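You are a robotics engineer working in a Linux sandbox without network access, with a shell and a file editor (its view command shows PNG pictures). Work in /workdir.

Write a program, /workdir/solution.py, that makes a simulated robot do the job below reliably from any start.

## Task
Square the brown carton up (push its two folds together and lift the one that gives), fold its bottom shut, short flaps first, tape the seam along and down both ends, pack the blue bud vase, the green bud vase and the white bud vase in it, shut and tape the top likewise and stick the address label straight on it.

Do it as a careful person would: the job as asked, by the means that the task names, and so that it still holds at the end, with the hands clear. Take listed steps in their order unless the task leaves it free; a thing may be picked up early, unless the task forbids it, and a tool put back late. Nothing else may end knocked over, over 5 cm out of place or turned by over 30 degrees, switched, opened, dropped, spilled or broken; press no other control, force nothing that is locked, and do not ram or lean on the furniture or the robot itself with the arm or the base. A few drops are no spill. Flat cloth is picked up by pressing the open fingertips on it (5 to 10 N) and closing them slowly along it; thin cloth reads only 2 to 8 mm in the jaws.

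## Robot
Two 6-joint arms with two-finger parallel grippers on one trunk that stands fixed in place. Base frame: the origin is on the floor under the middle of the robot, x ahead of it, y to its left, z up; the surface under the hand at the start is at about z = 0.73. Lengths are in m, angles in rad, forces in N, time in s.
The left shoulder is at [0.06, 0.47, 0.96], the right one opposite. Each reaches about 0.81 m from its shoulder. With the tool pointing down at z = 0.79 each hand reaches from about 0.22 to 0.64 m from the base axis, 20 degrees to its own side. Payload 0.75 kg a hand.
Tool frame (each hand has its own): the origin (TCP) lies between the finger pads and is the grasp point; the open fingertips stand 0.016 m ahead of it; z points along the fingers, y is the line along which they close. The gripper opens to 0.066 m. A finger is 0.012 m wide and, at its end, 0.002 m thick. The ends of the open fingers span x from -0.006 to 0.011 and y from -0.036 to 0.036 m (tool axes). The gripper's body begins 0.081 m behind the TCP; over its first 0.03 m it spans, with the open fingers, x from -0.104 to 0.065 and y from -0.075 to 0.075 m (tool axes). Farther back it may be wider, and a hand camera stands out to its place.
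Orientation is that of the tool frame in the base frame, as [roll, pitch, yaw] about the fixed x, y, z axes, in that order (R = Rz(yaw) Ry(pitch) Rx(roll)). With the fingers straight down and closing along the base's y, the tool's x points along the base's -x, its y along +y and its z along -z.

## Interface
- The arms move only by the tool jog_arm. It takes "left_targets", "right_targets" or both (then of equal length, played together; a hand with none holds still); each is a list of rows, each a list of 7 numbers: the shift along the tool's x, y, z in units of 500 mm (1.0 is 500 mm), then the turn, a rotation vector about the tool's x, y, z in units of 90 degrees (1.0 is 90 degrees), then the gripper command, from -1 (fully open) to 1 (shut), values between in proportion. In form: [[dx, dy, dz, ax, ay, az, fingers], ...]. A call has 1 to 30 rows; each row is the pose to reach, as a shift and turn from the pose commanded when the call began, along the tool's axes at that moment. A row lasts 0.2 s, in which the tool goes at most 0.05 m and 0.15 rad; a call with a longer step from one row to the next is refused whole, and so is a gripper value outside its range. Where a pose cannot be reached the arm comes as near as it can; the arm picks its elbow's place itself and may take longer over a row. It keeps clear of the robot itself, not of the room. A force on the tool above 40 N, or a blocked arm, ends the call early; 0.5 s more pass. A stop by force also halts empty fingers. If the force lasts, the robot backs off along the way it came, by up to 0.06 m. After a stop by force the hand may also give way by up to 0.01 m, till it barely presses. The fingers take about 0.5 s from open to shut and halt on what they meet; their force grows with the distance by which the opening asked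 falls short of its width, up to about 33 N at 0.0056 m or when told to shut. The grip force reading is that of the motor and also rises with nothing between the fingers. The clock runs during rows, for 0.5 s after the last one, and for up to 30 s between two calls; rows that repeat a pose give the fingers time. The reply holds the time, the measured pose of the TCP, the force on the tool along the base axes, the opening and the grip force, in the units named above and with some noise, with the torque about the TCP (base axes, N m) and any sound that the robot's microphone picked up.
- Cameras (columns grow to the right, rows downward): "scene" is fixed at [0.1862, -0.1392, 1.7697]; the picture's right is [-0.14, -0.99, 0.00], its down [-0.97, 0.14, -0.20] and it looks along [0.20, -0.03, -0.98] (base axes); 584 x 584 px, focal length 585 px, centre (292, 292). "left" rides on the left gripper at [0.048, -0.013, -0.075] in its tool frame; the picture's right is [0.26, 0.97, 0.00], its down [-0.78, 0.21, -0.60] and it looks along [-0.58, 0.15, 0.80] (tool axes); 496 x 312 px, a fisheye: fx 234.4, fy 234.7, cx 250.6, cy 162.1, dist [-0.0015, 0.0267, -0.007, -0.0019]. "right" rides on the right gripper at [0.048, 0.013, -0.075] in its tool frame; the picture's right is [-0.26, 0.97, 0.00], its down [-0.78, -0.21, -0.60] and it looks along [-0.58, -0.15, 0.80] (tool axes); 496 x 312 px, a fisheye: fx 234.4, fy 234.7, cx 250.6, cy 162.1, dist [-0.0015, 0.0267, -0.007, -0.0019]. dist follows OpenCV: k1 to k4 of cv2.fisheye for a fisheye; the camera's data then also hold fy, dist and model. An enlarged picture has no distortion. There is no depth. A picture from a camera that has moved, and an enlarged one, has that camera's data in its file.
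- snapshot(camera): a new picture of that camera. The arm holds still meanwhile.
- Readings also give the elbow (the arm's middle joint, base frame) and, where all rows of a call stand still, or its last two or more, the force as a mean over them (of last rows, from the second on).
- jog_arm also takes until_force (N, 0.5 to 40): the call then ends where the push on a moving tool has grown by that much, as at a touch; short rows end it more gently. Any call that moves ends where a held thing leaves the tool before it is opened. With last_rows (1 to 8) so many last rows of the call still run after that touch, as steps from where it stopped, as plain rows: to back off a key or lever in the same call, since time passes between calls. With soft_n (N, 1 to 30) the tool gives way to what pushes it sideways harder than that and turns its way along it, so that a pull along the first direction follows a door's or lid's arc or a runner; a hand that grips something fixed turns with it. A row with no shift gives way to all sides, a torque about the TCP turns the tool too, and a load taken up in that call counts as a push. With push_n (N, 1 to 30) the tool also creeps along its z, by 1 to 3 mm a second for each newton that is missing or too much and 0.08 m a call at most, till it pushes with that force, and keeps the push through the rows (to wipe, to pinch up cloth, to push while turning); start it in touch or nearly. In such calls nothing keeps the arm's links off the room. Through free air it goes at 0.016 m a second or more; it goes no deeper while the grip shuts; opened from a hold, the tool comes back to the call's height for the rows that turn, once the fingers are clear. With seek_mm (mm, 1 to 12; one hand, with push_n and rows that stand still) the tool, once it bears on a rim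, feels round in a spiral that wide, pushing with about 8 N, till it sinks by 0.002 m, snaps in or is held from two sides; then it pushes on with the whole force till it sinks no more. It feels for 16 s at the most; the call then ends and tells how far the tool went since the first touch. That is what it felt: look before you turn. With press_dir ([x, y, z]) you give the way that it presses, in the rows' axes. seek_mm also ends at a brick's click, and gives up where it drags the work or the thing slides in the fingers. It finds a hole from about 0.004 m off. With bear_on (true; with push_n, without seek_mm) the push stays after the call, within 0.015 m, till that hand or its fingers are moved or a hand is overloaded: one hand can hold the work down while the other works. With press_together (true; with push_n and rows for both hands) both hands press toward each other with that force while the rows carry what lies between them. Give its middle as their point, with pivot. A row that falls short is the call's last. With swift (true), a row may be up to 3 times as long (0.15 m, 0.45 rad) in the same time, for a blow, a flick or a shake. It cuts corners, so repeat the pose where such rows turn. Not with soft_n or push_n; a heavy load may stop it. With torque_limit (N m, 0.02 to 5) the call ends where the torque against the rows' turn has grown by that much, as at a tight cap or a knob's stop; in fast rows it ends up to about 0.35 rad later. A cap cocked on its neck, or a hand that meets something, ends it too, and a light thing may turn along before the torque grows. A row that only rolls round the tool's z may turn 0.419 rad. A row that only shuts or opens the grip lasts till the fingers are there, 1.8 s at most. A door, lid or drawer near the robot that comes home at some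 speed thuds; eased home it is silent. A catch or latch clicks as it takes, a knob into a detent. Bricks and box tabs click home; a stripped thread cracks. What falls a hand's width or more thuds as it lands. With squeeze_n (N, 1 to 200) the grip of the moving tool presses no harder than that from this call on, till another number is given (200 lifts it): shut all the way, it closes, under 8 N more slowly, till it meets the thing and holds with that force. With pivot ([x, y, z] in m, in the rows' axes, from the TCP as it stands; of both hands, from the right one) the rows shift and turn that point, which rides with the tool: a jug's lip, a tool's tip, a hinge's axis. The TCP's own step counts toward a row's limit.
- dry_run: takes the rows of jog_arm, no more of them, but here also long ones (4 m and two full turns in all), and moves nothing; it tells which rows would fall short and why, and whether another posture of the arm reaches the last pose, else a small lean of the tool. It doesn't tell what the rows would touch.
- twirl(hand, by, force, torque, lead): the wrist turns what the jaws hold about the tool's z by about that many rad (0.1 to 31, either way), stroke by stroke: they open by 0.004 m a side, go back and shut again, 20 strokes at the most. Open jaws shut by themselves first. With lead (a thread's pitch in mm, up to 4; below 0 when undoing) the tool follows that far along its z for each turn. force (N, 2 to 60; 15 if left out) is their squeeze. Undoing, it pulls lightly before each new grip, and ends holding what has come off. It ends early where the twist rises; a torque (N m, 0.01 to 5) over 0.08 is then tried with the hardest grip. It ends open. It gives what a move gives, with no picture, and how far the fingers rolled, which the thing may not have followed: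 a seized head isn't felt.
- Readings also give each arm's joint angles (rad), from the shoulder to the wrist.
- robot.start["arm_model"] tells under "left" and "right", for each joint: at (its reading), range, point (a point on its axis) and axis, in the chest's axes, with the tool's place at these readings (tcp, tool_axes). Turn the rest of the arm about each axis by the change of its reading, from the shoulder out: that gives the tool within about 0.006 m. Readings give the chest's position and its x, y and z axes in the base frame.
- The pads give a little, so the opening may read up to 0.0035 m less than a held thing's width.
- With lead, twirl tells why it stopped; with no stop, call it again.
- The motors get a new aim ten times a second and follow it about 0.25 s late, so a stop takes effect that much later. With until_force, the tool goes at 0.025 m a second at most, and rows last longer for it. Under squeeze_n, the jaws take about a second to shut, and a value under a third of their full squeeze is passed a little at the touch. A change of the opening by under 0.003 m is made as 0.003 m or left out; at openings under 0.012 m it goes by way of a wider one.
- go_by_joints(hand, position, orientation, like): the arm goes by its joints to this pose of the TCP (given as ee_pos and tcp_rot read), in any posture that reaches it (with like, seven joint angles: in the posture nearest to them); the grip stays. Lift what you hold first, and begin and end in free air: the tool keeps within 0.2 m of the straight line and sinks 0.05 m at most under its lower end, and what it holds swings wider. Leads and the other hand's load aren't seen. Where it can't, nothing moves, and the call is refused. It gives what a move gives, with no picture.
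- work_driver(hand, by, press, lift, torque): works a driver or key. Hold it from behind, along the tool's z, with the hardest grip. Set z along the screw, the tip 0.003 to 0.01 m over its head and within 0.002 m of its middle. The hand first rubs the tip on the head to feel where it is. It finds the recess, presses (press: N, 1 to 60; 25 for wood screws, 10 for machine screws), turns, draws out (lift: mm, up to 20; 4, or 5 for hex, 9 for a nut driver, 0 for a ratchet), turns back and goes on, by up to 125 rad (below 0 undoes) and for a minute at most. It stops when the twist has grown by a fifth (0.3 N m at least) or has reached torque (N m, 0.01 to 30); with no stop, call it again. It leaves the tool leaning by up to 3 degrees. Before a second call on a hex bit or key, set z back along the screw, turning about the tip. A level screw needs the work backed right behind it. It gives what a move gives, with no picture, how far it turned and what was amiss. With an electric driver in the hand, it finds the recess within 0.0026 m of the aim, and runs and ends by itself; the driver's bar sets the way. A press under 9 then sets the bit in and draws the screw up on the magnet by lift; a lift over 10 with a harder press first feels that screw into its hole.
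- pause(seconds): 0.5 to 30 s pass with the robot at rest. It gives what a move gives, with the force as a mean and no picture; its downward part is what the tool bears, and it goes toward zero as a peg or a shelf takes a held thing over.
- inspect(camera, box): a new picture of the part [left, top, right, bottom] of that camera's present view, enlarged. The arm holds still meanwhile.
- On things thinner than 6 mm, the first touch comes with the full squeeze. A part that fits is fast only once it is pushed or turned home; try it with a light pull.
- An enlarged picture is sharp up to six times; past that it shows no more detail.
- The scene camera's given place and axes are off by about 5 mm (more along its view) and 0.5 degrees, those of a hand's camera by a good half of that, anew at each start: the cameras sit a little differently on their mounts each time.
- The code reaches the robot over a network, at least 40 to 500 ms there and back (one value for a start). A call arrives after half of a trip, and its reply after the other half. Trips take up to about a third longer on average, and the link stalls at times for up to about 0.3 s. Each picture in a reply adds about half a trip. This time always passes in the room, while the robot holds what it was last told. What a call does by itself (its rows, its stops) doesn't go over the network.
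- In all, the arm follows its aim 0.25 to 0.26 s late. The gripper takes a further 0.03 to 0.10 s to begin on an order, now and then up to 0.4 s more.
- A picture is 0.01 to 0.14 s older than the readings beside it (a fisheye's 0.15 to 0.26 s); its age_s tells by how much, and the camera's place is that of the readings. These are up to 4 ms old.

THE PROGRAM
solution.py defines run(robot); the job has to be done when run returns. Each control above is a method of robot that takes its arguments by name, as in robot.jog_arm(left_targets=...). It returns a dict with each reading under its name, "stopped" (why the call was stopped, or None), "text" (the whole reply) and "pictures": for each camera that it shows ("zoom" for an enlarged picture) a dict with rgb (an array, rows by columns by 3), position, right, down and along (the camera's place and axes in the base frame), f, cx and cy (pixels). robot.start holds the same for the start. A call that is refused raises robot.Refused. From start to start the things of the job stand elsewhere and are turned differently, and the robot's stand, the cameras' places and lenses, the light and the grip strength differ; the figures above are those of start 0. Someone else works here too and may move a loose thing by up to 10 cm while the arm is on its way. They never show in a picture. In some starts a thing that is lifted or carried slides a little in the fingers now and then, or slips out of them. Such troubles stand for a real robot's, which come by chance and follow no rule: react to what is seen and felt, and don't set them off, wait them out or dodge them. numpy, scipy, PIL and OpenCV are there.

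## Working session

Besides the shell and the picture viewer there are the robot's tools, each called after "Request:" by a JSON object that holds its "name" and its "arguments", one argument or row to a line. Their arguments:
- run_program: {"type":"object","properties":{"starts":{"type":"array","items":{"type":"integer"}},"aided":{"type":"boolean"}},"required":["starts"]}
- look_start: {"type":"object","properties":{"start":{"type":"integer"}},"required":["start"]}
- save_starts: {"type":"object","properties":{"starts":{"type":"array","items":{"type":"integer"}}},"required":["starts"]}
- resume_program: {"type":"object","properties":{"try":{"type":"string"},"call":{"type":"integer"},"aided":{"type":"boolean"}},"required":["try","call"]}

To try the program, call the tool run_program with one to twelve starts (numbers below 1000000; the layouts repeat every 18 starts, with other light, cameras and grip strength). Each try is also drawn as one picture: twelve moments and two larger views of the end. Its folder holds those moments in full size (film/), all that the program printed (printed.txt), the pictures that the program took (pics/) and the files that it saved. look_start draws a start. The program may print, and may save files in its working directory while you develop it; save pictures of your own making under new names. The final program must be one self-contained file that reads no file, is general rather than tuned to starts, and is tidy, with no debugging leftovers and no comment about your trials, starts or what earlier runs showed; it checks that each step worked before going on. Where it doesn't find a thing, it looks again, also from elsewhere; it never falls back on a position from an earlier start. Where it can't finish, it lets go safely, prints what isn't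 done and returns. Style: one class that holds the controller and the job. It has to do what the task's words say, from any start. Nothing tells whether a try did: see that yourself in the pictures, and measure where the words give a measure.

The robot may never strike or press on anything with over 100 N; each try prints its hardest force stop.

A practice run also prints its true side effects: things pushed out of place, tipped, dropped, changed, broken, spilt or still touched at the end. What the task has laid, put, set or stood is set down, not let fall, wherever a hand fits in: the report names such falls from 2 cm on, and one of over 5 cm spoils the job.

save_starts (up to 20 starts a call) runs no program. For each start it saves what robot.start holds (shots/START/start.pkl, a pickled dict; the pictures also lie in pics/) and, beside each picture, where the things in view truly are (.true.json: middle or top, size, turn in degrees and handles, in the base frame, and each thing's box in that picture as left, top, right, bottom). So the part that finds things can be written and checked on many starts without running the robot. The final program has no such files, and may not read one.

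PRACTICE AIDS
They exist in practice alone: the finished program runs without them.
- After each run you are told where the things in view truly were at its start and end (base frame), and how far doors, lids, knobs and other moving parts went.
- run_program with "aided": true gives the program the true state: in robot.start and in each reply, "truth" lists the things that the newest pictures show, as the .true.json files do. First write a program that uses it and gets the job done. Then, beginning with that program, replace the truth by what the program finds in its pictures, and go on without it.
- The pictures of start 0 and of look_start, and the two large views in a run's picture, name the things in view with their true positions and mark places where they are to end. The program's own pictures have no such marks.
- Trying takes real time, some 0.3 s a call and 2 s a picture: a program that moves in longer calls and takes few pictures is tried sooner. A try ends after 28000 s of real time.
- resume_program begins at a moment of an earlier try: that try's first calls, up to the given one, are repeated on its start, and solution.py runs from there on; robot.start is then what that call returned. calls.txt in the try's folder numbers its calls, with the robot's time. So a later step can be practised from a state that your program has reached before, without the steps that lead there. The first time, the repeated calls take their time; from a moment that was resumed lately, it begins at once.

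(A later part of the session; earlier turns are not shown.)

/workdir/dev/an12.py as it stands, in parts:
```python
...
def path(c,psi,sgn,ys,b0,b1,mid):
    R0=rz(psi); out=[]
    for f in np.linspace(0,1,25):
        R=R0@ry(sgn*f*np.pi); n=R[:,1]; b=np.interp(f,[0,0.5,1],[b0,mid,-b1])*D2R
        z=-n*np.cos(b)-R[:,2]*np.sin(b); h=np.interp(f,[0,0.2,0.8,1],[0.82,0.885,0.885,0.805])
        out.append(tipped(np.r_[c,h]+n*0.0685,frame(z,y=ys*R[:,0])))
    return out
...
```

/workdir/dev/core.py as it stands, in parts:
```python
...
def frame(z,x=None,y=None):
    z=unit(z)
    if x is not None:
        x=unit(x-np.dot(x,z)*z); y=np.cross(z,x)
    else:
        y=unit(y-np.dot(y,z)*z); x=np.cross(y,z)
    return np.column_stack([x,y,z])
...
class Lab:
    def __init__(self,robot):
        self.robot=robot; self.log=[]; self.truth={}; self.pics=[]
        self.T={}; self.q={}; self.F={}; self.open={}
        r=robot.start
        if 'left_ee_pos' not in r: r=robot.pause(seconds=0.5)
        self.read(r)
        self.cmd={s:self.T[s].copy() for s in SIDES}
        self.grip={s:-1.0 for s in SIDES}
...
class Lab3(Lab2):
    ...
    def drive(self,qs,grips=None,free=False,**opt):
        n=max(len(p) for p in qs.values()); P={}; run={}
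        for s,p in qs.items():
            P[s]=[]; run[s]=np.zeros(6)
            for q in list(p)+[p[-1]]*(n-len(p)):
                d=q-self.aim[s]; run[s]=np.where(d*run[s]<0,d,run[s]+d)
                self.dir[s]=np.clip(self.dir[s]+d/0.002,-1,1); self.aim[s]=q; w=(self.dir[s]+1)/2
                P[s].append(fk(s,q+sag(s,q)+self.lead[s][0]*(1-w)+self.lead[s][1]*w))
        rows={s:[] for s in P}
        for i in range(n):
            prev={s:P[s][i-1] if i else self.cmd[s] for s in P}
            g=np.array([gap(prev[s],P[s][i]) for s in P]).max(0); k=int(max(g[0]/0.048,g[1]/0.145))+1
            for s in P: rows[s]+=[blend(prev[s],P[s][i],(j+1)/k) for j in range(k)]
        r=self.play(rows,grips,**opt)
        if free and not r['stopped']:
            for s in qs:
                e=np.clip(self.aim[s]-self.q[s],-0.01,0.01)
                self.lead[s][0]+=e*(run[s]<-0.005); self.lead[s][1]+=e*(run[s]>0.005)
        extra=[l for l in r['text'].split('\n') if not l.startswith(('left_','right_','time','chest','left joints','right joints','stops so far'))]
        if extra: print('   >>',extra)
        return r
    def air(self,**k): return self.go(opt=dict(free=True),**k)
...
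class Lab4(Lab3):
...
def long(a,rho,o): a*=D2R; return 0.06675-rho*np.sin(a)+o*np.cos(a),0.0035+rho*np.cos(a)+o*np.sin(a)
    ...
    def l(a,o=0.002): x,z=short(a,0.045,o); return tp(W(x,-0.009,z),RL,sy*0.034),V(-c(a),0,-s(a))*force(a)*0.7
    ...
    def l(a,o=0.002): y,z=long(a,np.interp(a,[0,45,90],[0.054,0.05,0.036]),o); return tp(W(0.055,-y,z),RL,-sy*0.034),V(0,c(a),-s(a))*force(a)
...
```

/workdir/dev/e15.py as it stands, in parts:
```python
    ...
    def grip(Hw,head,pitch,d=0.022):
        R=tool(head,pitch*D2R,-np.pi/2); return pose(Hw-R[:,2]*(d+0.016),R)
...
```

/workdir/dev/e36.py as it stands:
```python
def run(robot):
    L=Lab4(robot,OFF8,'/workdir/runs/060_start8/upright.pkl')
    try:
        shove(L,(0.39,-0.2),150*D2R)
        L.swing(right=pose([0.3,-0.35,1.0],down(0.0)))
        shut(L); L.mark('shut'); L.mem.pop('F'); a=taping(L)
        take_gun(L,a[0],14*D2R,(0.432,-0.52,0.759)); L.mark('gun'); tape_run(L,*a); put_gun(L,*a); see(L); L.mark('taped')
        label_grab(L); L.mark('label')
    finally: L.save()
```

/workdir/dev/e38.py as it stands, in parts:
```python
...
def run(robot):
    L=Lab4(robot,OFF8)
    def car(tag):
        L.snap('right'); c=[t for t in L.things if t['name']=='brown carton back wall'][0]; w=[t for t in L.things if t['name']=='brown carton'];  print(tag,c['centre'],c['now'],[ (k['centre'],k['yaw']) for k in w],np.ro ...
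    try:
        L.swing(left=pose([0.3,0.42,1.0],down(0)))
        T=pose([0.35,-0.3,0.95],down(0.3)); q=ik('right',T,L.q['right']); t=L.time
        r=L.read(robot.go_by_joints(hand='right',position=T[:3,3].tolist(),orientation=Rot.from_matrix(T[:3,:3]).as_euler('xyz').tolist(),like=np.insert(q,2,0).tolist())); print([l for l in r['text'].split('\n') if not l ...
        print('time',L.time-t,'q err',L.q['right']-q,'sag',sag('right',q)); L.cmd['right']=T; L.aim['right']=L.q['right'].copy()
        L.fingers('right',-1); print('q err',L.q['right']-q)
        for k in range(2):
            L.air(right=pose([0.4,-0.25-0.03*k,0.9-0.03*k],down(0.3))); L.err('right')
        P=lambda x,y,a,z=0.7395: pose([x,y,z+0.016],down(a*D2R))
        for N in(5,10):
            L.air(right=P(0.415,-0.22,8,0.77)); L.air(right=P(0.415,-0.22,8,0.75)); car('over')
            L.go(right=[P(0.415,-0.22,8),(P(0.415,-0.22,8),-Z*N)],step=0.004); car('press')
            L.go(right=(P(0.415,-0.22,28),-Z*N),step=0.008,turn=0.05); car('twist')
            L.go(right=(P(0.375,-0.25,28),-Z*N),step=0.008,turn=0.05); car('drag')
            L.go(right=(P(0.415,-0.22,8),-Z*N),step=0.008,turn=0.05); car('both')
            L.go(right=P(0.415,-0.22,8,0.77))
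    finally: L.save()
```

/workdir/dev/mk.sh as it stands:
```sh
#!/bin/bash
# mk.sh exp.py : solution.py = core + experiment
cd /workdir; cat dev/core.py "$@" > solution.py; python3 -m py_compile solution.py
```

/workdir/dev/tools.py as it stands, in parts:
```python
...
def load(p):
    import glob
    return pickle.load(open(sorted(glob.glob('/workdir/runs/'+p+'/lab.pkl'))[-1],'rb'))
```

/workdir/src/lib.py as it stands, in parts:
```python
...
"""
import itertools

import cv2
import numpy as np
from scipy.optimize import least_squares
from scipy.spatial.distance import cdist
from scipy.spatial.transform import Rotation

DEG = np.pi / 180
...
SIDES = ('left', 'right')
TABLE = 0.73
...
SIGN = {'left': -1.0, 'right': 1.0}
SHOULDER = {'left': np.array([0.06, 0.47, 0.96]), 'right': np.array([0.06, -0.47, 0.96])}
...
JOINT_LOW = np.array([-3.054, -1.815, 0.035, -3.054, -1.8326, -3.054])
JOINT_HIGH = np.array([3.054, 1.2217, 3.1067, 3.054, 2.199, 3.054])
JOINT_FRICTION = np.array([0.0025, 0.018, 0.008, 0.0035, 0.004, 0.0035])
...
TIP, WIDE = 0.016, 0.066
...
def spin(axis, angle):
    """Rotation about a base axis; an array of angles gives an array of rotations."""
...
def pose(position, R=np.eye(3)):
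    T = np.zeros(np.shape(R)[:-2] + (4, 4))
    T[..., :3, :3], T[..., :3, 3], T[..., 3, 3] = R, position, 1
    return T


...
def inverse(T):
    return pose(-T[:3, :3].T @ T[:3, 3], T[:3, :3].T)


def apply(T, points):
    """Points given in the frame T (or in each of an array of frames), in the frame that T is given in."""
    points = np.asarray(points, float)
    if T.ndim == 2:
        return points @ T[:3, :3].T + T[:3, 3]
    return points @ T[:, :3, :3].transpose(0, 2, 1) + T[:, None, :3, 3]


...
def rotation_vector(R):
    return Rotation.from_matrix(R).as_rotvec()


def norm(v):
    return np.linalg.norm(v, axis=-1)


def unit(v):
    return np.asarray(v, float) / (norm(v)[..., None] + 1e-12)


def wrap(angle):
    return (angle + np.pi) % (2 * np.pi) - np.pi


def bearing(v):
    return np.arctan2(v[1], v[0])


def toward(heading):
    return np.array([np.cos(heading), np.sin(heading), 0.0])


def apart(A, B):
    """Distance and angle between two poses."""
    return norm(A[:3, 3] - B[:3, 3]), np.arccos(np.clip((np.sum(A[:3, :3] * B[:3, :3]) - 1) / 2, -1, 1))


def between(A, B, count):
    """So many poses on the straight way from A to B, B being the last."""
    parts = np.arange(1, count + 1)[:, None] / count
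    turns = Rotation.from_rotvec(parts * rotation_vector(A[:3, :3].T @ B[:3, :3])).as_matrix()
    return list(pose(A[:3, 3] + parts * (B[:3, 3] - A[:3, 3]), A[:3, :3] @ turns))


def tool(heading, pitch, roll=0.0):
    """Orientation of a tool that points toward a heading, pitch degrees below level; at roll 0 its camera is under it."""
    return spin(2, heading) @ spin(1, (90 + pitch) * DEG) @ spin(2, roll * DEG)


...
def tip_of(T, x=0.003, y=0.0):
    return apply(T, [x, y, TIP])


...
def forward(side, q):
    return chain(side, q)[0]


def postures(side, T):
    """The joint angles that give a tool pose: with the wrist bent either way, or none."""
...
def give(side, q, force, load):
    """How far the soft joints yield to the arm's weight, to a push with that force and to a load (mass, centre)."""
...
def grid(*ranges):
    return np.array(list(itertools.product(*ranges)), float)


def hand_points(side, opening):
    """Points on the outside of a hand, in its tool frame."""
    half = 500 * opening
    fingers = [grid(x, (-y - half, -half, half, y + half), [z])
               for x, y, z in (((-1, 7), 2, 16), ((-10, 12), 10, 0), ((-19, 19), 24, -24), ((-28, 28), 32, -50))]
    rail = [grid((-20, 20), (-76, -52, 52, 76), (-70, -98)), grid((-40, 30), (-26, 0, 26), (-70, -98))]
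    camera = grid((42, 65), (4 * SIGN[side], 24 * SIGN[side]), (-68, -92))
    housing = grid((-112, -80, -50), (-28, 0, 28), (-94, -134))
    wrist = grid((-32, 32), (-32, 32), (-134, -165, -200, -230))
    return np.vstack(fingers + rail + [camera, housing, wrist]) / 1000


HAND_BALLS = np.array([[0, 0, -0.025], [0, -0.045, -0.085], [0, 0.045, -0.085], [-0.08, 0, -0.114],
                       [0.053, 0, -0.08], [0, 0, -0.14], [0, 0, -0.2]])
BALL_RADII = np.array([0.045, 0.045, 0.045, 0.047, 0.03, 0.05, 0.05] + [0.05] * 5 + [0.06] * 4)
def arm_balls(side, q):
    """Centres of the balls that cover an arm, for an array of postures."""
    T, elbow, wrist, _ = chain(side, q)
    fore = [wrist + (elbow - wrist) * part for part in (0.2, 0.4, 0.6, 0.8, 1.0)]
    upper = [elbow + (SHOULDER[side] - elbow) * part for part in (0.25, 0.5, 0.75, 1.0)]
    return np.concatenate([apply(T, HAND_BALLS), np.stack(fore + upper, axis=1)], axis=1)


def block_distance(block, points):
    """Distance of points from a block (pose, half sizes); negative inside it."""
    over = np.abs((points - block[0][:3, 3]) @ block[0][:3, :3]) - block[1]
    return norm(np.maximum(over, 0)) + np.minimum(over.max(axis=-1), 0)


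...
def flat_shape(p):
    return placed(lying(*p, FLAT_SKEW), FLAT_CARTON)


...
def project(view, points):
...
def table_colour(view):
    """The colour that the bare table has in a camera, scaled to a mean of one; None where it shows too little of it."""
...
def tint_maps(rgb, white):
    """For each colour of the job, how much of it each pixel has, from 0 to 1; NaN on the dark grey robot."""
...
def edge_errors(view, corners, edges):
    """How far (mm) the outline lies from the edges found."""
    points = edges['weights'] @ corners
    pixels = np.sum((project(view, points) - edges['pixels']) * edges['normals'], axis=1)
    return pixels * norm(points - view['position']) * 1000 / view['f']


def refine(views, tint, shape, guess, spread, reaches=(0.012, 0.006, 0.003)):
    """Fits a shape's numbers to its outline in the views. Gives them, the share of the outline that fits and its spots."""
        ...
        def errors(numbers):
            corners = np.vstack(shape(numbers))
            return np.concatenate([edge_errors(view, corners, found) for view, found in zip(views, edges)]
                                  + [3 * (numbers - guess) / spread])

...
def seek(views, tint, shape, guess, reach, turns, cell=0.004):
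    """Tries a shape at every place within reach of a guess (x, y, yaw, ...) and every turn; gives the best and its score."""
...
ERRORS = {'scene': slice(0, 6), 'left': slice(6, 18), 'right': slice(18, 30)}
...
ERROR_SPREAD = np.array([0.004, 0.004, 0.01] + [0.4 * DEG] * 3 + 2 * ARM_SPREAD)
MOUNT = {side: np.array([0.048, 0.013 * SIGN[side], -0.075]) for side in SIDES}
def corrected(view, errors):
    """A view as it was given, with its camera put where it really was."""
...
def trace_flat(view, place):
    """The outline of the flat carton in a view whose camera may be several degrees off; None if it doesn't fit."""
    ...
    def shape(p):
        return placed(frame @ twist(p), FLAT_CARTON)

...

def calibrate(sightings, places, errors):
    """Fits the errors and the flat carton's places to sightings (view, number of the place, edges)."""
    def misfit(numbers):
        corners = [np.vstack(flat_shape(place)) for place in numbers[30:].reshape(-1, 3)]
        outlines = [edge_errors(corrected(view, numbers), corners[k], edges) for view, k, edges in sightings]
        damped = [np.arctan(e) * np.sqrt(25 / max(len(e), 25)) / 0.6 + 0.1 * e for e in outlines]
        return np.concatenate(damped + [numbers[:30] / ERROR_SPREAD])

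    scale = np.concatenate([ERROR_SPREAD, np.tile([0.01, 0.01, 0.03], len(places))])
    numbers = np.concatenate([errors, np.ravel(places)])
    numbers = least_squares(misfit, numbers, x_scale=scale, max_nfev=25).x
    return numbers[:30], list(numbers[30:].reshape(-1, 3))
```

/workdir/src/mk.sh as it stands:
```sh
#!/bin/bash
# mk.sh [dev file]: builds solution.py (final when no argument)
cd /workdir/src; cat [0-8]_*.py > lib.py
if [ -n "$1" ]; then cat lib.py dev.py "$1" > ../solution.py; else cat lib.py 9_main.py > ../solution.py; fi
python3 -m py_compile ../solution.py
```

```bash
cd /workdir/src; python3 - <<'EOF'
s=open('1_base.py').read()
i=s.index('def hand_points'); j=s.index('HAND_BALLS')
s=s[:i]+'''def hand_points(side, opening):
    """Points on the outside of a hand, in its tool frame."""
    half = 500 * opening
    fingers = [grid((back, 0, front), (-y - half, -half, half, y + half), [z])
               for back, front, y, z in ((-1, 7, 2, 16), (-10, 12, 10, 0), (-19, 19, 24, -24), (-28, 28, 32, -50))]
    rail = [grid((-20, 0, 20), (-76, -52, 52, 76), (-70, -98)), grid((-40, 30), (-26, 0, 26), (-70, -98))]
    camera = grid((42, 65), (4 * SIGN[side], 24 * SIGN[side]), (-68, -92))
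    housing = grid((-112, -92, -72, -50), (-28, 0, 28), (-94, -134))
    wrist = grid((-32, 0, 32), (-32, 0, 32), (-134, -165, -200, -230))
    return np.vstack(fingers + rail + [camera, housing, wrist]) / 1000


'''+s[j:]
s=s.rstrip('\n')+'''


def follow(side, q, poses):
    """Postures for a row of poses, each the nearest to the one before; None if a pose is out of reach."""
    found = []
    for T in poses:
        options = postures(side, T)
        if not options:
            return None
        for option in options:
            option[3::2] = q[3::2] + wrap(option[3::2] - q[3::2])
        q = options[np.abs(np.array(options) - q).sum(axis=1).argmin()]
        found.append(q)
    return np.array(found)


def ease(qs):
    """How far (rad) postures stay from the joints' ends, from a straight arm and from a straight wrist."""
    qs = np.atleast_2d(qs)
    flipped = np.ptp(np.sign(qs[:, 4])) > 0
    return min((qs - JOINT_LOW).min(), (JOINT_HIGH - qs).min(), qs[:, 2].min() - 0.55,
               -0.1 if flipped else np.abs(qs[:, 4]).min() - 0.08)


def easiest(side, poses):
    """The postures that take an arm through poses with the most ease; None if there are none."""
    ways = [follow(side, q, poses) for q in postures(side, poses[0])]
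    ways = [qs for qs in ways if qs is not None]
    return max(ways, key=lambda qs: min(ease(qs), 0.3) + 0.01 * np.sign(qs[0, 4])) if ways else None


def room(side, qs, blocks, points):
    """Distance of an arm, whose hand has these points, from each block (rows) in each posture (columns)."""
    hand, balls = apply(forward(side, qs), points), arm_balls(side, qs)[:, 6:-3]
    return np.array([np.minimum(block_distance(block, hand).min(axis=1),
                                (block_distance(block, balls) - BALL_RADII[6:-3]).min(axis=1)) for block in blocks])


def arm_gap(left, right):
    """Distance between the arms for each pair of postures."""
    spans = norm(arm_balls('left', left)[:, :, None] - arm_balls('right', right)[:, None])
    return (spans - BALL_RADII - BALL_RADII[:, None]).min(axis=(1, 2))


'''
s=s.replace("from scipy.spatial.distance import cdist\n","")
s=s.replace("import itertools\n","import itertools\nimport re\nfrom collections import namedtuple\n")
open('1_base.py','w').write(s)
EOF
cat > 5_moves.py <<'EOF'
# ---------------------------------------------------------------- the room, and hand poses for the steps

TABLE_BLOCK = (pose([0.6, 0, TABLE - 0.1]), np.array([0.45, 1.5, 0.1]))
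FIXTURES = [(pose([-0.03, 0, 0.7]), np.array([0.202, 0.62, 0.1])),
            (pose([0.06, 0.47, 0.87]), np.array([0.06, 0.06, 0.1])),
            (pose([0.06, -0.47, 0.87]), np.array([0.06, 0.06, 0.1])),
            (pose([0.736, 0, 0.837], spin(1, 29 * DEG)), np.array([0.05, 1.5, 0.15]))]
PARK = {side: postures(side, pose(SHOULDER[side] + 0.25 * toward(SIGN[side] * 1.1) + 0.04 * Z,
                                  tool(SIGN[side] * 1.1, 90)))[0] for side in SIDES}


def viewpoints(side, target, distance, pitches):
    """Easy postures in which a hand's camera has a point in the free upper part of its picture."""
    sight = MOUNT[side] + distance * unit([-0.36, -0.09 * SIGN[side], 0.93])
    found = []
    for turn, pitch, roll in itertools.product(range(-60, 61, 30), pitches, range(-135, 181, 45)):
        R = tool(bearing(target - SHOULDER[side]) + turn * DEG, pitch, roll)
        found += [q for q in postures(side, pose(target - R @ sight, R))[:1] if ease(q) > 0.25 and abs(q[3]) < 1.7]
    return np.array(found).reshape(-1, 6)


EOF
cat > 6_control.py <<'EOF'
# ---------------------------------------------------------------- controller and job

class Trouble(Exception):
    """A step did not go as planned."""


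# What an arm was last told: the joint readings aimed at, the way each joint last ran, the push and the pose sent for it.
Order = namedtuple('Order', 'aim sense push sent')
NO_PUSH, NO_LOAD = np.zeros(3), (0.0, np.zeros(3))


class Packer:
    def __init__(self, robot):
        self.robot = robot
        self.q, self.opening, self.heard = {}, {}, []
        self.read(robot.start)
        self.errors = np.zeros(len(ERROR_SPREAD))
        self.order = {side: Order(q, np.zeros(6), NO_PUSH, forward(side, q)) for side, q in self.q.items()}
        self.leads = {side: np.array([-JOINT_FRICTION, JOINT_FRICTION]) for side in SIDES}
        self.grip = {side: WIDE for side in SIDES}
        self.load = {side: NO_LOAD for side in SIDES}
        self.carried = {side: np.zeros((0, 3)) for side in SIDES}
        self.whites = {camera: [] for camera in ERRORS}
        self.scene = None
        self.blocks = {'unknown': [(pose([0.42, -0.2, TABLE]), np.array([0.2, 0.6, 0.1]))]}
        self.sightings, self.places = [], []

    # ------------------------------------------------------------ moving

    def read(self, reply):
        for side in SIDES:
            self.q[side] = np.delete(np.array(reply[side + '_joint angles'], float), 2)
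            self.opening[side] = reply[side + '_opening']
        self.heard += re.findall(r'heard:.*', reply['text'])
        return reply

    def offsets(self, side):
        return self.errors[ERRORS[side]][:6]

    def at(self, side):
        return forward(side, self.q[side] + self.offsets(side))

    def goal(self, side):
        return forward(side, self.order[side].aim + self.offsets(side))

    def next_order(self, side, last, aim, push):
        """The order that brings the soft joints to an aim, against their friction, the weights and a push."""
        sense = np.clip(last.sense + (aim - last.aim) / 0.002, -1, 1)
        lead = (self.leads[side][0] * (1 - sense) + self.leads[side][1] * (1 + sense)) / 2
        return Order(aim, sense, push, forward(side, aim + lead + give(side, aim, push, self.load[side])))

    def learn(self, side, run):
        """Corrects the leads of the joints that have just run through free air."""
        miss = np.clip(self.order[side].aim - self.q[side], -0.01, 0.01)
        self.leads[side] += miss * np.array([run < -0.005, run > 0.005])

    def send_by_joints(self, side, order):
        reply = self.read(self.robot.go_by_joints(
            hand=side, position=order.sent[:3, 3].tolist(), like=np.insert(order.aim, 2, 0).tolist(),
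            orientation=Rotation.from_matrix(order.sent[:3, :3]).as_euler('xyz').tolist()))
        self.order[side] = order
        return reply

    def play(self, orders, **options):
        """Plays equally long lists of orders as rows. After a stop both arms take up their orders again, once."""
        done, stops, count = 0, 0, len(next(iter(orders.values())))
        while done < count:
            rows = {}
            for side in orders:
                steps = [inverse(self.order[side].sent) @ order.sent for order in orders[side][done:done + 30]]
                rows[side + '_targets'] = [[*(D[:3, 3] / 0.5).tolist(), *(rotation_vector(D[:3, :3]) / (90 * DEG)).tolist(),
                                            1 - 2 * self.grip[side] / WIDE] for D in steps]
            reply = self.read(self.robot.jog_arm(**rows, **options))
            row = re.search(r'in row (\d+)', reply['text'])
            played = max(int(row.group(1)) - 3 if row else 0, 0) if reply['stopped'] else 30
            done = min(done + played, count)
            if played:
                self.order.update({side: orders[side][done - 1] for side in orders})
            if reply['stopped']:
                stops += 1
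                for side in SIDES:
                    self.send_by_joints(side, self.order[side])
                if stops > 1:
                    raise Trouble('an arm was stopped: ' + str(reply['stopped']))

    def glide(self, step=0.03, grips=(), free=False, **paths):
        """Moves the hands in step along straight lines through poses, each alone or paired with a force to push with."""
        paths = {side: path if isinstance(path, list) else [path] for side, path in paths.items()}
        poses, pushes = {side: [self.goal(side)] for side in paths}, {side: [self.order[side].push] for side in paths}
        for k in range(max(map(len, paths.values()))):
            ends = {side: path[min(k, len(path) - 1)] for side, path in paths.items()}
            ends = {side: end if isinstance(end, tuple) else (end, NO_PUSH) for side, end in ends.items()}
            count = 1 + int(max(max(*np.divide(apart(poses[side][-1], T), (step, 0.1)), norm(push - pushes[side][-1]) / 5)
                                for side, (T, push) in ends.items()))
            for side, (T, push) in ends.items():
                poses[side] += between(poses[side][-1], T, count)
                pushes[side] += list(np.linspace(pushes[side][-1], push, count + 1)[1:])
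        orders = {}
        for side in paths:
            qs = follow(side, self.order[side].aim + self.offsets(side), poses[side][1:])
            if qs is None or np.any(qs - self.offsets(side) < JOINT_LOW) or np.any(qs - self.offsets(side) > JOINT_HIGH):
                raise Trouble(f'the {side} arm cannot reach a pose')
            orders[side] = [self.order[side]]
            for q, push in zip(qs, pushes[side][1:]):
                orders[side].append(self.next_order(side, orders[side][-1], q - self.offsets(side), push))
        self.grip.update(grips)
        self.play(self.in_short_rows(orders))
        for side in paths if free else ():
            self.learn(side, orders[side][-1].aim - orders[side][max(-4, -len(orders[side]))].aim)

    @staticmethod
    def in_short_rows(orders):
        """The orders after the first, with more between them wherever a row would be too long."""
        rows = {side: [] for side in orders}
        for k in range(1, len(next(iter(orders.values())))):
            count = 1 + int(max(np.divide(apart(way[k - 1].sent, way[k].sent), (0.048, 0.145)).max() for way in orders.values()))
            for side, way in orders.items():
                rows[side] += [way[k]._replace(sent=T) for T in between(way[k - 1].sent, way[k].sent, count)]
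        return rows

    def settle(self, step=0.03, grips=(), **paths):
        """Glides through free air and learns from where the joints come to rest."""
        self.glide(step, grips, True, **paths)

    def fingers(self, side, opening, squeeze=200):
        self.grip[side] = opening
        self.play({side: [self.order[side]] * 2}, squeeze_n=squeeze)

    def wait(self, seconds):
        self.read(self.robot.pause(seconds=seconds))

    def obstacles(self, without=()):
        return [block for name, blocks in self.blocks.items() if name not in without for block in blocks] + FIXTURES

    def clearances(self, side, qs):
        """Distance of an arm from each obstacle and from the other arm (rows), for postures (columns)."""
        points = np.vstack([hand_points(side, self.grip[side]), self.carried[side]])
        both = [qs if each == side else self.order[each].aim[None] + self.offsets(each) for each in SIDES]
        return np.vstack([room(side, qs, self.obstacles() + [TABLE_BLOCK], points), arm_gap(*both) + 0.01])

    def route(self, side, start, end):
        """Postures to pass on the way to the end, so that the arm comes no nearer to anything than it must."""
        needed = np.minimum(self.clearances(side, np.array([start, end])).min(axis=1), 0.025)

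        def slack(stations):
            qs = np.vstack([np.linspace(a, b, 3 + int(np.abs(b - a).max() / 0.06)) for a, b in zip([start] + stations, stations)])
            return (self.clearances(side, qs).min(axis=1) - needed).min()

        def raised(q, angle):
            return [np.maximum(q - angle * np.eye(6)[1], JOINT_LOW + 0.1)] if angle else []

        lifts = sorted(itertools.product((0, 0.15, 0.35, 0.6), repeat=2), key=sum)
        best = (-np.inf, None)
        for middle, (first, last) in itertools.product(([], [PARK[side]]), lifts):
            stations = raised(start, first) + middle + raised(end, last) + [end]
            best = max(best, (slack(stations), stations), key=lambda pair: pair[0])
            if best[0] > -0.002:
                break
        if best[0] < -0.015:
            raise Trouble(f'the {side} arm finds no free way')
        return best[1]

    def swing(self, side, q, halvings=3):
        """Goes straight by the joints to a posture, in shorter stretches where the robot refuses a long one."""
        last = self.order[side]
        try:
            reply = self.send_by_joints(side, self.next_order(side, last, q - self.offsets(side), NO_PUSH))
        except self.robot.Refused:
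            if not halvings:
                raise Trouble(f'the {side} arm cannot change its posture')
            for stop in ((last.aim + self.offsets(side) + q) / 2, q):
                self.swing(side, stop, halvings - 1)
            return
        if reply['stopped']:
            for each in SIDES:
                self.send_by_joints(each, last if each == side else self.order[each])
            raise Trouble(f'the {side} arm was stopped on its way')
        self.learn(side, self.order[side].aim - last.aim)

    def travel(self, side, q, opening=None):
        if opening is not None and opening != self.grip[side]:
            self.fingers(side, opening)
        for station in self.route(side, self.order[side].aim + self.offsets(side), q):
            self.swing(side, station)

    def reach(self, side, poses, opening=None):
        """Travels to the first of some poses, in the posture that suits all of them."""
        qs = easiest(side, [each[0] if isinstance(each, tuple) else each for each in poses])
        if qs is None or ease(qs) < -0.12:
            raise Trouble(f'the {side} arm cannot reach the work')
        self.travel(side, qs[0], opening)

    def park(self, *sides):
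        for side in sides or SIDES:
            self.travel(side, PARK[side] + self.offsets(side))

    # ------------------------------------------------------------ looking

    def developed(self, picture, camera):
        """A picture as a view, with its camera as it was given."""
        view = dict(picture, camera=camera, q=self.q.get(camera))
        view.update({name: np.array(picture[name], float) for name in ('position', 'right', 'down', 'along')})
        whites = self.whites[camera]
        white = table_colour(view) if len(whites) < (1 if camera == 'scene' else 5) else None
        whites += [] if white is None else [white]
        view['maps'] = tint_maps(view['rgb'], np.median(whites, axis=0) if whites else np.ones(3))
        return view

    def snapshot(self, camera):
        if camera != 'scene':
            self.wait(0.5)
        return self.developed(self.robot.snapshot(camera=camera)['pictures'][camera], camera)

    def zoom(self, centre, half):
        """The scene camera's enlarged view of so much round a point."""
        size = np.array(self.scene['rgb'].shape[1::-1])
        span = min(half * self.scene['f'] / norm(centre - self.scene['position']), size.min() / 2)
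        middle = np.clip(project(self.scene, np.asarray(centre)), span, size - span)
        box = [int(v) for v in (*(middle - span), *(middle + span))]
        return self.developed(self.robot.inspect(camera='scene', box=box)['pictures']['zoom'], 'scene')

    def true(self, *views):
        return [corrected(view, self.errors) for view in views]

    def tour(self, side, target, distance, count, pitches=(40, 55, 70, 85)):
        """Yields a hand's views of a point, from the nearest good posture on through postures far from each other."""
        qs = viewpoints(side, np.asarray(target), distance, pitches)
        if len(qs):
            qs = qs[self.clearances(side, qs).min(axis=0) > 0.035]
        weights = np.array([2, 2, 2, 1, 1.5, 0.6])
        gaps = norm((qs - self.q[side]) * weights) if len(qs) else []
        for k in range(min(count, len(qs))):
            q = qs[np.argmax(gaps) if k else np.argmin(gaps)]
            gaps = np.minimum(gaps if k else np.inf, norm((qs - q) * weights))
            self.travel(side, q, WIDE)
            yield self.snapshot(side)

EOF
cat > 7_find.py <<'EOF'
    # ------------------------------------------------------------ finding things

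    def find_flat(self, guess=(0.42, -0.22, -np.pi / 2), reach=0.28):
        """Place of the flat carton, and the scene view that shows it."""
        self.scene = self.snapshot('scene')
        place, score = seek(self.true(self.scene), 'brown', flat_shape, guess, reach, np.arange(-90, 90, 4) * DEG, 0.006)
        view = self.zoom([*place[:2], TABLE], 0.24)
        place, share, _ = refine(self.true(view), 'brown', flat_shape, place, [0.02, 0.02, 0.1])
        if score < 0.2 or share < 0.4:
            raise Trouble('the flat carton was not found')
        return place, view

    def measure_flat(self, count):
        """Finds the flat carton and calibrates the arms and cameras on it. Gives its place and the views taken."""
        self.park()
        place, view = self.find_flat()
        for _ in range(3):
            views, first = [view], place
            for side in SIDES:
                views += self.tour(side, [*place[:2], TABLE], 0.34, count)
                self.park(side)
            place, view = self.find_flat(first, 0.14)
            if norm(place[:2] - first[:2]) < 0.003 and abs(place[2] - first[2]) < DEG:
                break
        else:
            raise Trouble('the flat carton does not keep still')
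        traced = [(view, len(self.places), trace_flat(*self.true(view), place)) for view in views]
        self.sightings += [sighting for sighting in traced if sighting[2] is not None]
        if min(sum(view['camera'] == side for view, _, _ in self.sightings) for side in SIDES) < 3:
            raise Trouble('the hands did not see enough of the flat carton')
        self.errors, self.places = calibrate(self.sightings, self.places + [place], self.errors)
        return self.places[-1], views

EOF
cat > dev.py <<'EOF'


# ================================================================ development only
import pickle, time, traceback
np.set_printoptions(precision=3, suppress=True, linewidth=200)


def true_box(things):
    A, B = [], []
    side = {'left': (-0.10175, 0, 0.0445), 'right': (0.10175, 0, 0.0445), 'front': (0, 0.06675, 0.048), 'back': (0, -0.06675, 0.048)}
    for t in things:
        w = t['name'].split()
        if w[:2] != ['brown', 'carton'] or w[-1] == 'inside': continue
        x, y, h = side['front' if len(w) == 2 else w[2]]
        if w[-1] == 'flap': A.append([x, y, h if w[3] == 'top' else -h]); B.append(t['pivot'])
        else: A.append([x, y, 0]); B.append(t['centre'])
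    if len(A) < 3: return None
    A, B = np.array(A), np.array(B); R = Rotation.align_vectors(B - B.mean(0), A - A.mean(0))[0].as_matrix()
    return pose(B.mean(0) - R @ A.mean(0), R)


class Spy:
    """Passes calls on to the robot and keeps the last reply, the truth and the time."""
    def __init__(self, robot):
        self.inner, self.start, self.Refused = robot, robot.start, robot.Refused
        self.things, self.known, self.time, self.calls, self.last = [], {}, 0, 0, robot.start
    def __getattr__(self, name):
        def call(**k):
            try: r = getattr(self.inner, name)(**k)
            except self.Refused as e:
                print('   refused', name, str(e)[:120]); raise
            self.calls += 1; self.time = r.get('time', self.time)
            if 'left_ee_pos' in r: self.last = r
            if r.get('truth'):
                self.things = r['truth']
                for t in r['truth']: self.known[t['name']] = t
            extra = [l[:150] for l in r['text'].split('\n') if l and not l.startswith(('left', 'right', 'time', 'chest', 'stops so far', 'heard: rip'))]
            if extra and name in ('jog_arm', 'go_by_joints'): print('   >>', self.calls, extra)
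            return r
        return call


class Dev(Packer):
    def __init__(self, robot, state=None):
        self.shots = []; self.tag = ''
        super().__init__(Spy(robot))
        if state:
            d = pickle.load(open('/workdir/runs/' + state + '.pkl', 'rb')); self.robot.calls = d.pop('calls'); self.robot.known = d.pop('known')
            d['order'] = {s: Order(*o) for s, o in d['order'].items()}
            self.__dict__.update(d)
    def developed(self, picture, camera):
        v = super().developed(picture, camera)
        self.shots.append(dict({k: x for k, x in v.items() if k != 'maps'}, truth=self.robot.things, tag=self.tag, errors=self.errors.copy(), white=np.median(self.whites[camera], axis=0) if self.whites[camera] else np.ones(3), qs=dict(self.q)))
        return v
    def mark(self, name):
        self.wait(0.5)
        d = {k: v for k, v in self.__dict__.items() if k not in ('robot', 'shots', 'sightings')}
        d['order'] = {s: tuple(o) for s, o in self.order.items()}; d['calls'] = self.robot.calls; d['known'] = self.robot.known
        d['sightings'] = [({k: x for k, x in v.items() if k not in ('maps', 'rgb')}, k, e) for v, k, e in self.sightings]
        pickle.dump(d, open(name + '.pkl', 'wb')); print('MARK', name, 'call', self.robot.calls, 't', self.robot.time)
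    def save(self):
        pickle.dump(dict(shots=self.shots, errors=self.errors, known=self.robot.known), open('shots.pkl', 'wb'))
    def flaps(self):
        return ' '.join(''.join(w[0] for w in t['name'].split()[2:]) + '=%.0f' % t['now'] for t in sorted(self.robot.things, key=lambda t: t['name']) if 'now' in t)
    def rep(self, tag=''):
        r = self.robot.last
        print(' ', tag, *[f"{s[0]} {tip_of(self.at(s))} e{np.round((self.at(s) - self.goal(s))[:3, 3] * 1000).astype(int)} F{np.round(r[s + '_force']).astype(int)}" for s in SIDES])
    def see(self, tag='', at=(0.39, -0.2, 0.82), half=0.22):
        self.tag = tag; self.zoom(np.array(at), half); B = true_box(self.robot.things)
        print(f' [{self.robot.time:.0f}] {tag}:', self.flaps(), '' if B is None else f'box {B[:3, 3]} yaw {bearing(B[:3, 0]) / DEG:.1f} z {B[:3, 2].round(2)}')
        return B


def run(robot):
    job = Dev(robot, globals().get('STATE'))
    t0 = time.time()
    try: experiment(job)
    except Exception: print(traceback.format_exc()[-900:])
    finally: job.save(); print('end', job.robot.time, 'calls', job.robot.calls, 'real %.0f' % (time.time() - t0))

EOF
mkdir -p x; cat > x/survey.py <<'EOF'
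def experiment(J):
    J.tag='flat'; place,views=J.measure_flat(6)
    K=J.robot.known; c=K['brown carton']; C=np.array(c['centre'][:2])+0.065*toward(c['yaw']*DEG)[:2]
    e=J.errors
    print('n',len(J.sightings),'place err',((place[:2]-C)*1000).round(1),round(place[2]/DEG-c['yaw'],1),'rms',np.round(max(np.sqrt(np.mean(np.minimum(edge_errors(corrected(v,e),np.vstack(flat_shape(place)),ed)**2,9))) for v,k,ed in J.sightings),1))
    for s in SIDES: o=e[ERRORS[s]]; print(s,(o[:6]/DEG).round(1),(o[6:9]*1e3).round(1),(o[9:]/DEG).round(1))
    J.tag='board'; b=K['vase board']['centre']; J.zoom(np.array([0.42,0.08,0.77]),0.25); list(J.tour('left',[b[0],b[1],0.77],0.27,2,(70,85)))
    J.tag='label'; list(J.tour('left',[0.53,b[1],0.8],0.25,1,(55,70,85))); J.park('left')
    J.tag='gun'; list(J.tour('right',[0.42,-0.58,0.76],0.36,2,(70,85))); J.park('right')
EOF
./mk.sh x/survey.py && python3 -c "
from lib import *
print(PARK)
for s in SIDES: print(len(viewpoints(s,np.array([0.45,-0.33,.73]),0.34,(40,55,70,85))))"
```

```text
{'left': array([ 1.10000000e+00, -3.38125825e-01,  2.12105595e+00, -1.11698561e-33,
        1.35866253e+00, -2.47895951e-17]), 'right': array([ 1.10000000e+00, -3.38125825e-01,  2.12105595e+00, -1.11698561e-33,
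        1.35866253e+00, -2.47895951e-17])}
4
129
```

Request:
{"name": "run_program", "arguments": {
  "starts": [8,3],
  "aided": true
}}

```text
start 8: the program ran to its end; ended at 80 s after 65 calls; force stops 0; side effects: none; picture: runs/067_start8/film.png
truly, at the start (base frame, m): brown carton middle [0.401, -0.127, 0.732], turned -82.0 degrees; bud vase middle [0.348, 0.215, 0.777], turned 75.0 degrees; brown carton inside top [0.359, -0.133, 0.798], turned -82.0 degrees; bud vase middle [0.331, 0.12, 0.777], turned 75.0 degrees; bud vase middle [0.42, 0.15, 0.777], turned 75.0 degrees; address label middle [0.538, 0.106, 0.805], turned -89.0 degrees; brown carton left wall middle [0.396, -0.092, 0.738], turned to 2.0 degrees (shut 90.0, open 0.0); brown carton front bottom flap middle [0.321, -0.138, 0.732], turned to 0.0 degrees (shut 90.0, open 0.0); brown carton left bottom flap middle [0.319, -0.103, 0.738], turned to 0.0 degrees (shut 90.0, open 0.0); brown carton back wall middle [0.42, -0.255, 0.74], turned to 178.0 degrees (shut 90.0, open 0.0); brown carton back bottom flap middle [0.339, -0.267, 0.74], turned to 0.0 degrees (shut 90.0, open 0.0); brown carton left top flap middle [0.473, -0.081, 0.738], turned to 0.0 degrees (shut 90.0, open 0.0); brown carton front top flap middle [0.482, -0.115, 0.732], turned to 0.0 degrees (shut 90.0, open 0.0); vase board middle [0.377, 0.157, 0.736], turned -105.0 degrees; brown carton back top flap middle [0.5, -0.244, 0.74], turned to 0.0 degrees (shut 90.0, open 0.0); label feeder middle [0.57, 0.106, 0.767], turned -89.0 degrees
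truly, at the end (base frame, m): brown carton middle [0.401, -0.127, 0.732], turned -82.0 degrees; bud vase middle [0.348, 0.215, 0.777], turned 75.0 degrees; brown carton inside top [0.359, -0.133, 0.798], turned -82.0 degrees; bud vase middle [0.331, 0.12, 0.777], turned 75.0 degrees; bud vase middle [0.42, 0.15, 0.777], turned 75.0 degrees; address label middle [0.538, 0.106, 0.805], turned -89.0 degrees; brown carton back bottom flap middle [0.339, -0.267, 0.74], turned to 0.0 degrees (shut 90.0, open 0.0); brown carton front bottom flap middle [0.321, -0.138, 0.732], turned to 0.0 degrees (shut 90.0, open 0.0); brown carton left bottom flap middle [0.319, -0.103, 0.738], turned to 0.0 degrees (shut 90.0, open 0.0); vase board middle [0.377, 0.157, 0.736], turned -105.0 degrees; brown carton back wall middle [0.42, -0.255, 0.74], turned to 178.0 degrees (shut 90.0, open 0.0); brown carton left wall middle [0.396, -0.092, 0.738], turned to 2.0 degrees (shut 90.0, open 0.0); brown carton back top flap middle [0.5, -0.244, 0.74], turned to 0.0 degrees (shut 90.0, open 0.0); brown carton front top flap middle [0.482, -0.115, 0.732], turned to 0.0 degrees (shut 90.0, open 0.0); brown carton left top flap middle [0.473, -0.081, 0.738], turned to 0.0 degrees (shut 90.0, open 0.0); red tape gun middle [0.424, -0.506, 0.759], turned 9.0 degrees
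truly, parts that move: brown carton left wall turns from 90 (shut) to 0 (open) degrees: 2 at the start, 2 to 2 on the way, 2 at the end; brown carton front bottom flap turns from 90 (shut) to 0 (open) degrees: 0 at the start, 0 to 0 on the way, 0 at the end; brown carton left bottom flap turns from 90 (shut) to 0 (open) degrees: 0 at the start, 0 to 0 on the way, 0 at the end; brown carton back wall turns from 90 (shut) to 0 (open) degrees: 178 at the start, 178 to 178 on the way, 178 at the end; brown carton back bottom flap turns from 90 (shut) to 0 (open) degrees: 0 at the start, 0 to 0 on the way, 0 at the end; brown carton left top flap turns from 90 (shut) to 0 (open) degrees: 0 at the start, 0 to 0 on the way, 0 at the end; brown carton front top flap turns from 90 (shut) to 0 (open) degrees: 0 at the start, 0 to 0 on the way, 0 at the end; brown carton back top flap turns from 90 (shut) to 0 (open) degrees: 0 at the start, 0 to 0 on the way, 0 at the end
n 13 place err [-4.3  0.8] -0.1 rms 1.1
left [ 0.3  0.1 -0.  -0.8  1.2 -2.4] [0.2 0.4 0.5] [ 0.2 -0.5  0. ]
right [-0.8 -0.4  0.3  2.3  1.8  0.4] [2.4 0.2 2.2] [-0.  -0.3  0. ]
end 80.2 calls 65 real 40

start 3: the program ran to its end; ended at 38 s after 27 calls; force stops 0; side effects: none; picture: runs/067_start3/film.png
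truly, at the start (base frame, m): bud vase middle [0.38, 0.05, 0.777], turned 71.0 degrees; brown carton inside top [0.447, -0.244, 0.798], turned -109.0 degrees; bud vase middle [0.356, -0.044, 0.777], turned 71.0 degrees; bud vase middle [0.447, -0.019, 0.777], turned 71.0 degrees; address label middle [0.59, 0.017, 0.805], turned -110.0 degrees; brown carton back bottom flap middle [0.368, -0.354, 0.74], turned to 0.0 degrees (shut 90.0, open 0.0); brown carton back wall middle [0.445, -0.38, 0.74], turned to 178.0 degrees (shut 90.0, open 0.0); brown carton front bottom flap middle [0.41, -0.231, 0.732], turned to 0.0 degrees (shut 90.0, open 0.0); brown carton left bottom flap middle [0.425, -0.199, 0.738], turned to 0.0 degrees (shut 90.0, open 0.0); brown carton left wall middle [0.498, -0.224, 0.738], turned to 2.0 degrees (shut 90.0, open 0.0); brown carton back top flap middle [0.522, -0.407, 0.74], turned to 0.0 degrees (shut 90.0, open 0.0); brown carton front top flap middle [0.564, -0.284, 0.732], turned to 0.0 degrees (shut 90.0, open 0.0); brown carton left top flap middle [0.571, -0.249, 0.738], turned to 0.0 degrees (shut 90.0, open 0.0); vase board middle [0.405, -0.01, 0.736], turned -109.0 degrees; red tape gun middle [0.47, -0.57, 0.759], turned -10.0 degrees
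truly, at the end (base frame, m): brown carton middle [0.487, -0.257, 0.732], turned -109.0 degrees; bud vase middle [0.38, 0.05, 0.777], turned 71.0 degrees; brown carton inside top [0.447, -0.244, 0.798], turned -109.0 degrees; bud vase middle [0.356, -0.044, 0.777], turned 71.0 degrees; bud vase middle [0.447, -0.019, 0.777], turned 71.0 degrees; address label middle [0.59, 0.017, 0.805], turned -110.0 degrees; brown carton back bottom flap middle [0.368, -0.354, 0.74], turned to 0.0 degrees (shut 90.0, open 0.0); brown carton front bottom flap middle [0.41, -0.231, 0.732], turned to 0.0 degrees (shut 90.0, open 0.0); brown carton left bottom flap middle [0.425, -0.199, 0.738], turned to 0.0 degrees (shut 90.0, open 0.0); brown carton back wall middle [0.445, -0.38, 0.74], turned to 178.0 degrees (shut 90.0, open 0.0); brown carton left wall middle [0.498, -0.224, 0.738], turned to 2.0 degrees (shut 90.0, open 0.0); vase board middle [0.405, -0.01, 0.736], turned -109.0 degrees
truly, parts that move: brown carton back bottom flap turns from 90 (shut) to 0 (open) degrees: 0 at the start, 0 to 0 on the way, 0 at the end; brown carton back wall turns from 90 (shut) to 0 (open) degrees: 178 at the start, 178 to 178 on the way, 178 at the end; brown carton front bottom flap turns from 90 (shut) to 0 (open) degrees: 0 at the start, 0 to 0 on the way, 0 at the end; brown carton left bottom flap turns from 90 (shut) to 0 (open) degrees: 0 at the start, 0 to 0 on the way, 0 at the end; brown carton left wall turns from 90 (shut) to 0 (open) degrees: 2 at the start, 2 to 2 on the way, 2 at the end; brown carton back top flap turns from 90 (shut) to 0 (open) degrees: 0 at the start, 0 to 0 on the way, 0 at the end; brown carton front top flap turns from 90 (shut) to 0 (open) degrees: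 0 at the start, 0 to 0 on the way, 0 at the end; brown carton left top flap turns from 90 (shut) to 0 (open) degrees: 0 at the start, 0 to 0 on the way, 0 at the end
Traceback (most recent call last):
  File "solution.py", line 903, in run
    try: experiment(job)
         ~~~~~~~~~~^^^^^
  File "solution.py", line 908, in experiment
    J.tag='flat'; place,views=J.measure_flat(6)
                              ~~~~~~~~~~~~~~^^^
  File "solution.py", line 823, in measure_flat
    raise Trouble('the hands did not see enough of the flat carton')
<run_path>.Trouble: the hands did not see enough of the flat carton

end 37.4 calls 27 real 19
```

```bash
cd /workdir/src; python3 - <<'EOF'
s=open('5_moves.py').read()
i=s.index('def viewpoints')
s=s[:i]+'''def viewpoints(side, target, distance, pitches):
    """Easy postures in which a hand's camera has a point in the free upper part of its picture, from farther if need be."""
    found = []
    for stretch, drop in ((1, 0), (1.15, 7), (1.3, 15), (1.45, 22)):
        sight = MOUNT[side] + stretch * distance * unit([-0.36, -0.09 * SIGN[side], 0.93])
        for turn, pitch, roll in itertools.product(range(-60, 61, 20), pitches, range(-135, 181, 45)):
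            R = tool(bearing(target - SHOULDER[side]) + turn * DEG, pitch - drop, roll)
            found += [q for q in postures(side, pose(target - R @ sight, R))[:1] if ease(q) > 0.15 and abs(q[3]) < 1.7]
        if len(found) > 30:
            break
    return np.array(found).reshape(-1, 6)


'''
open('5_moves.py','w').write(s)
EOF
./mk.sh x/survey.py && python3 -c "
from lib import *
for s in SIDES: print(len(viewpoints(s,np.array([0.47,-0.33,.73]),0.34,(40,55,70,85))))"
```

```text
33
194
```

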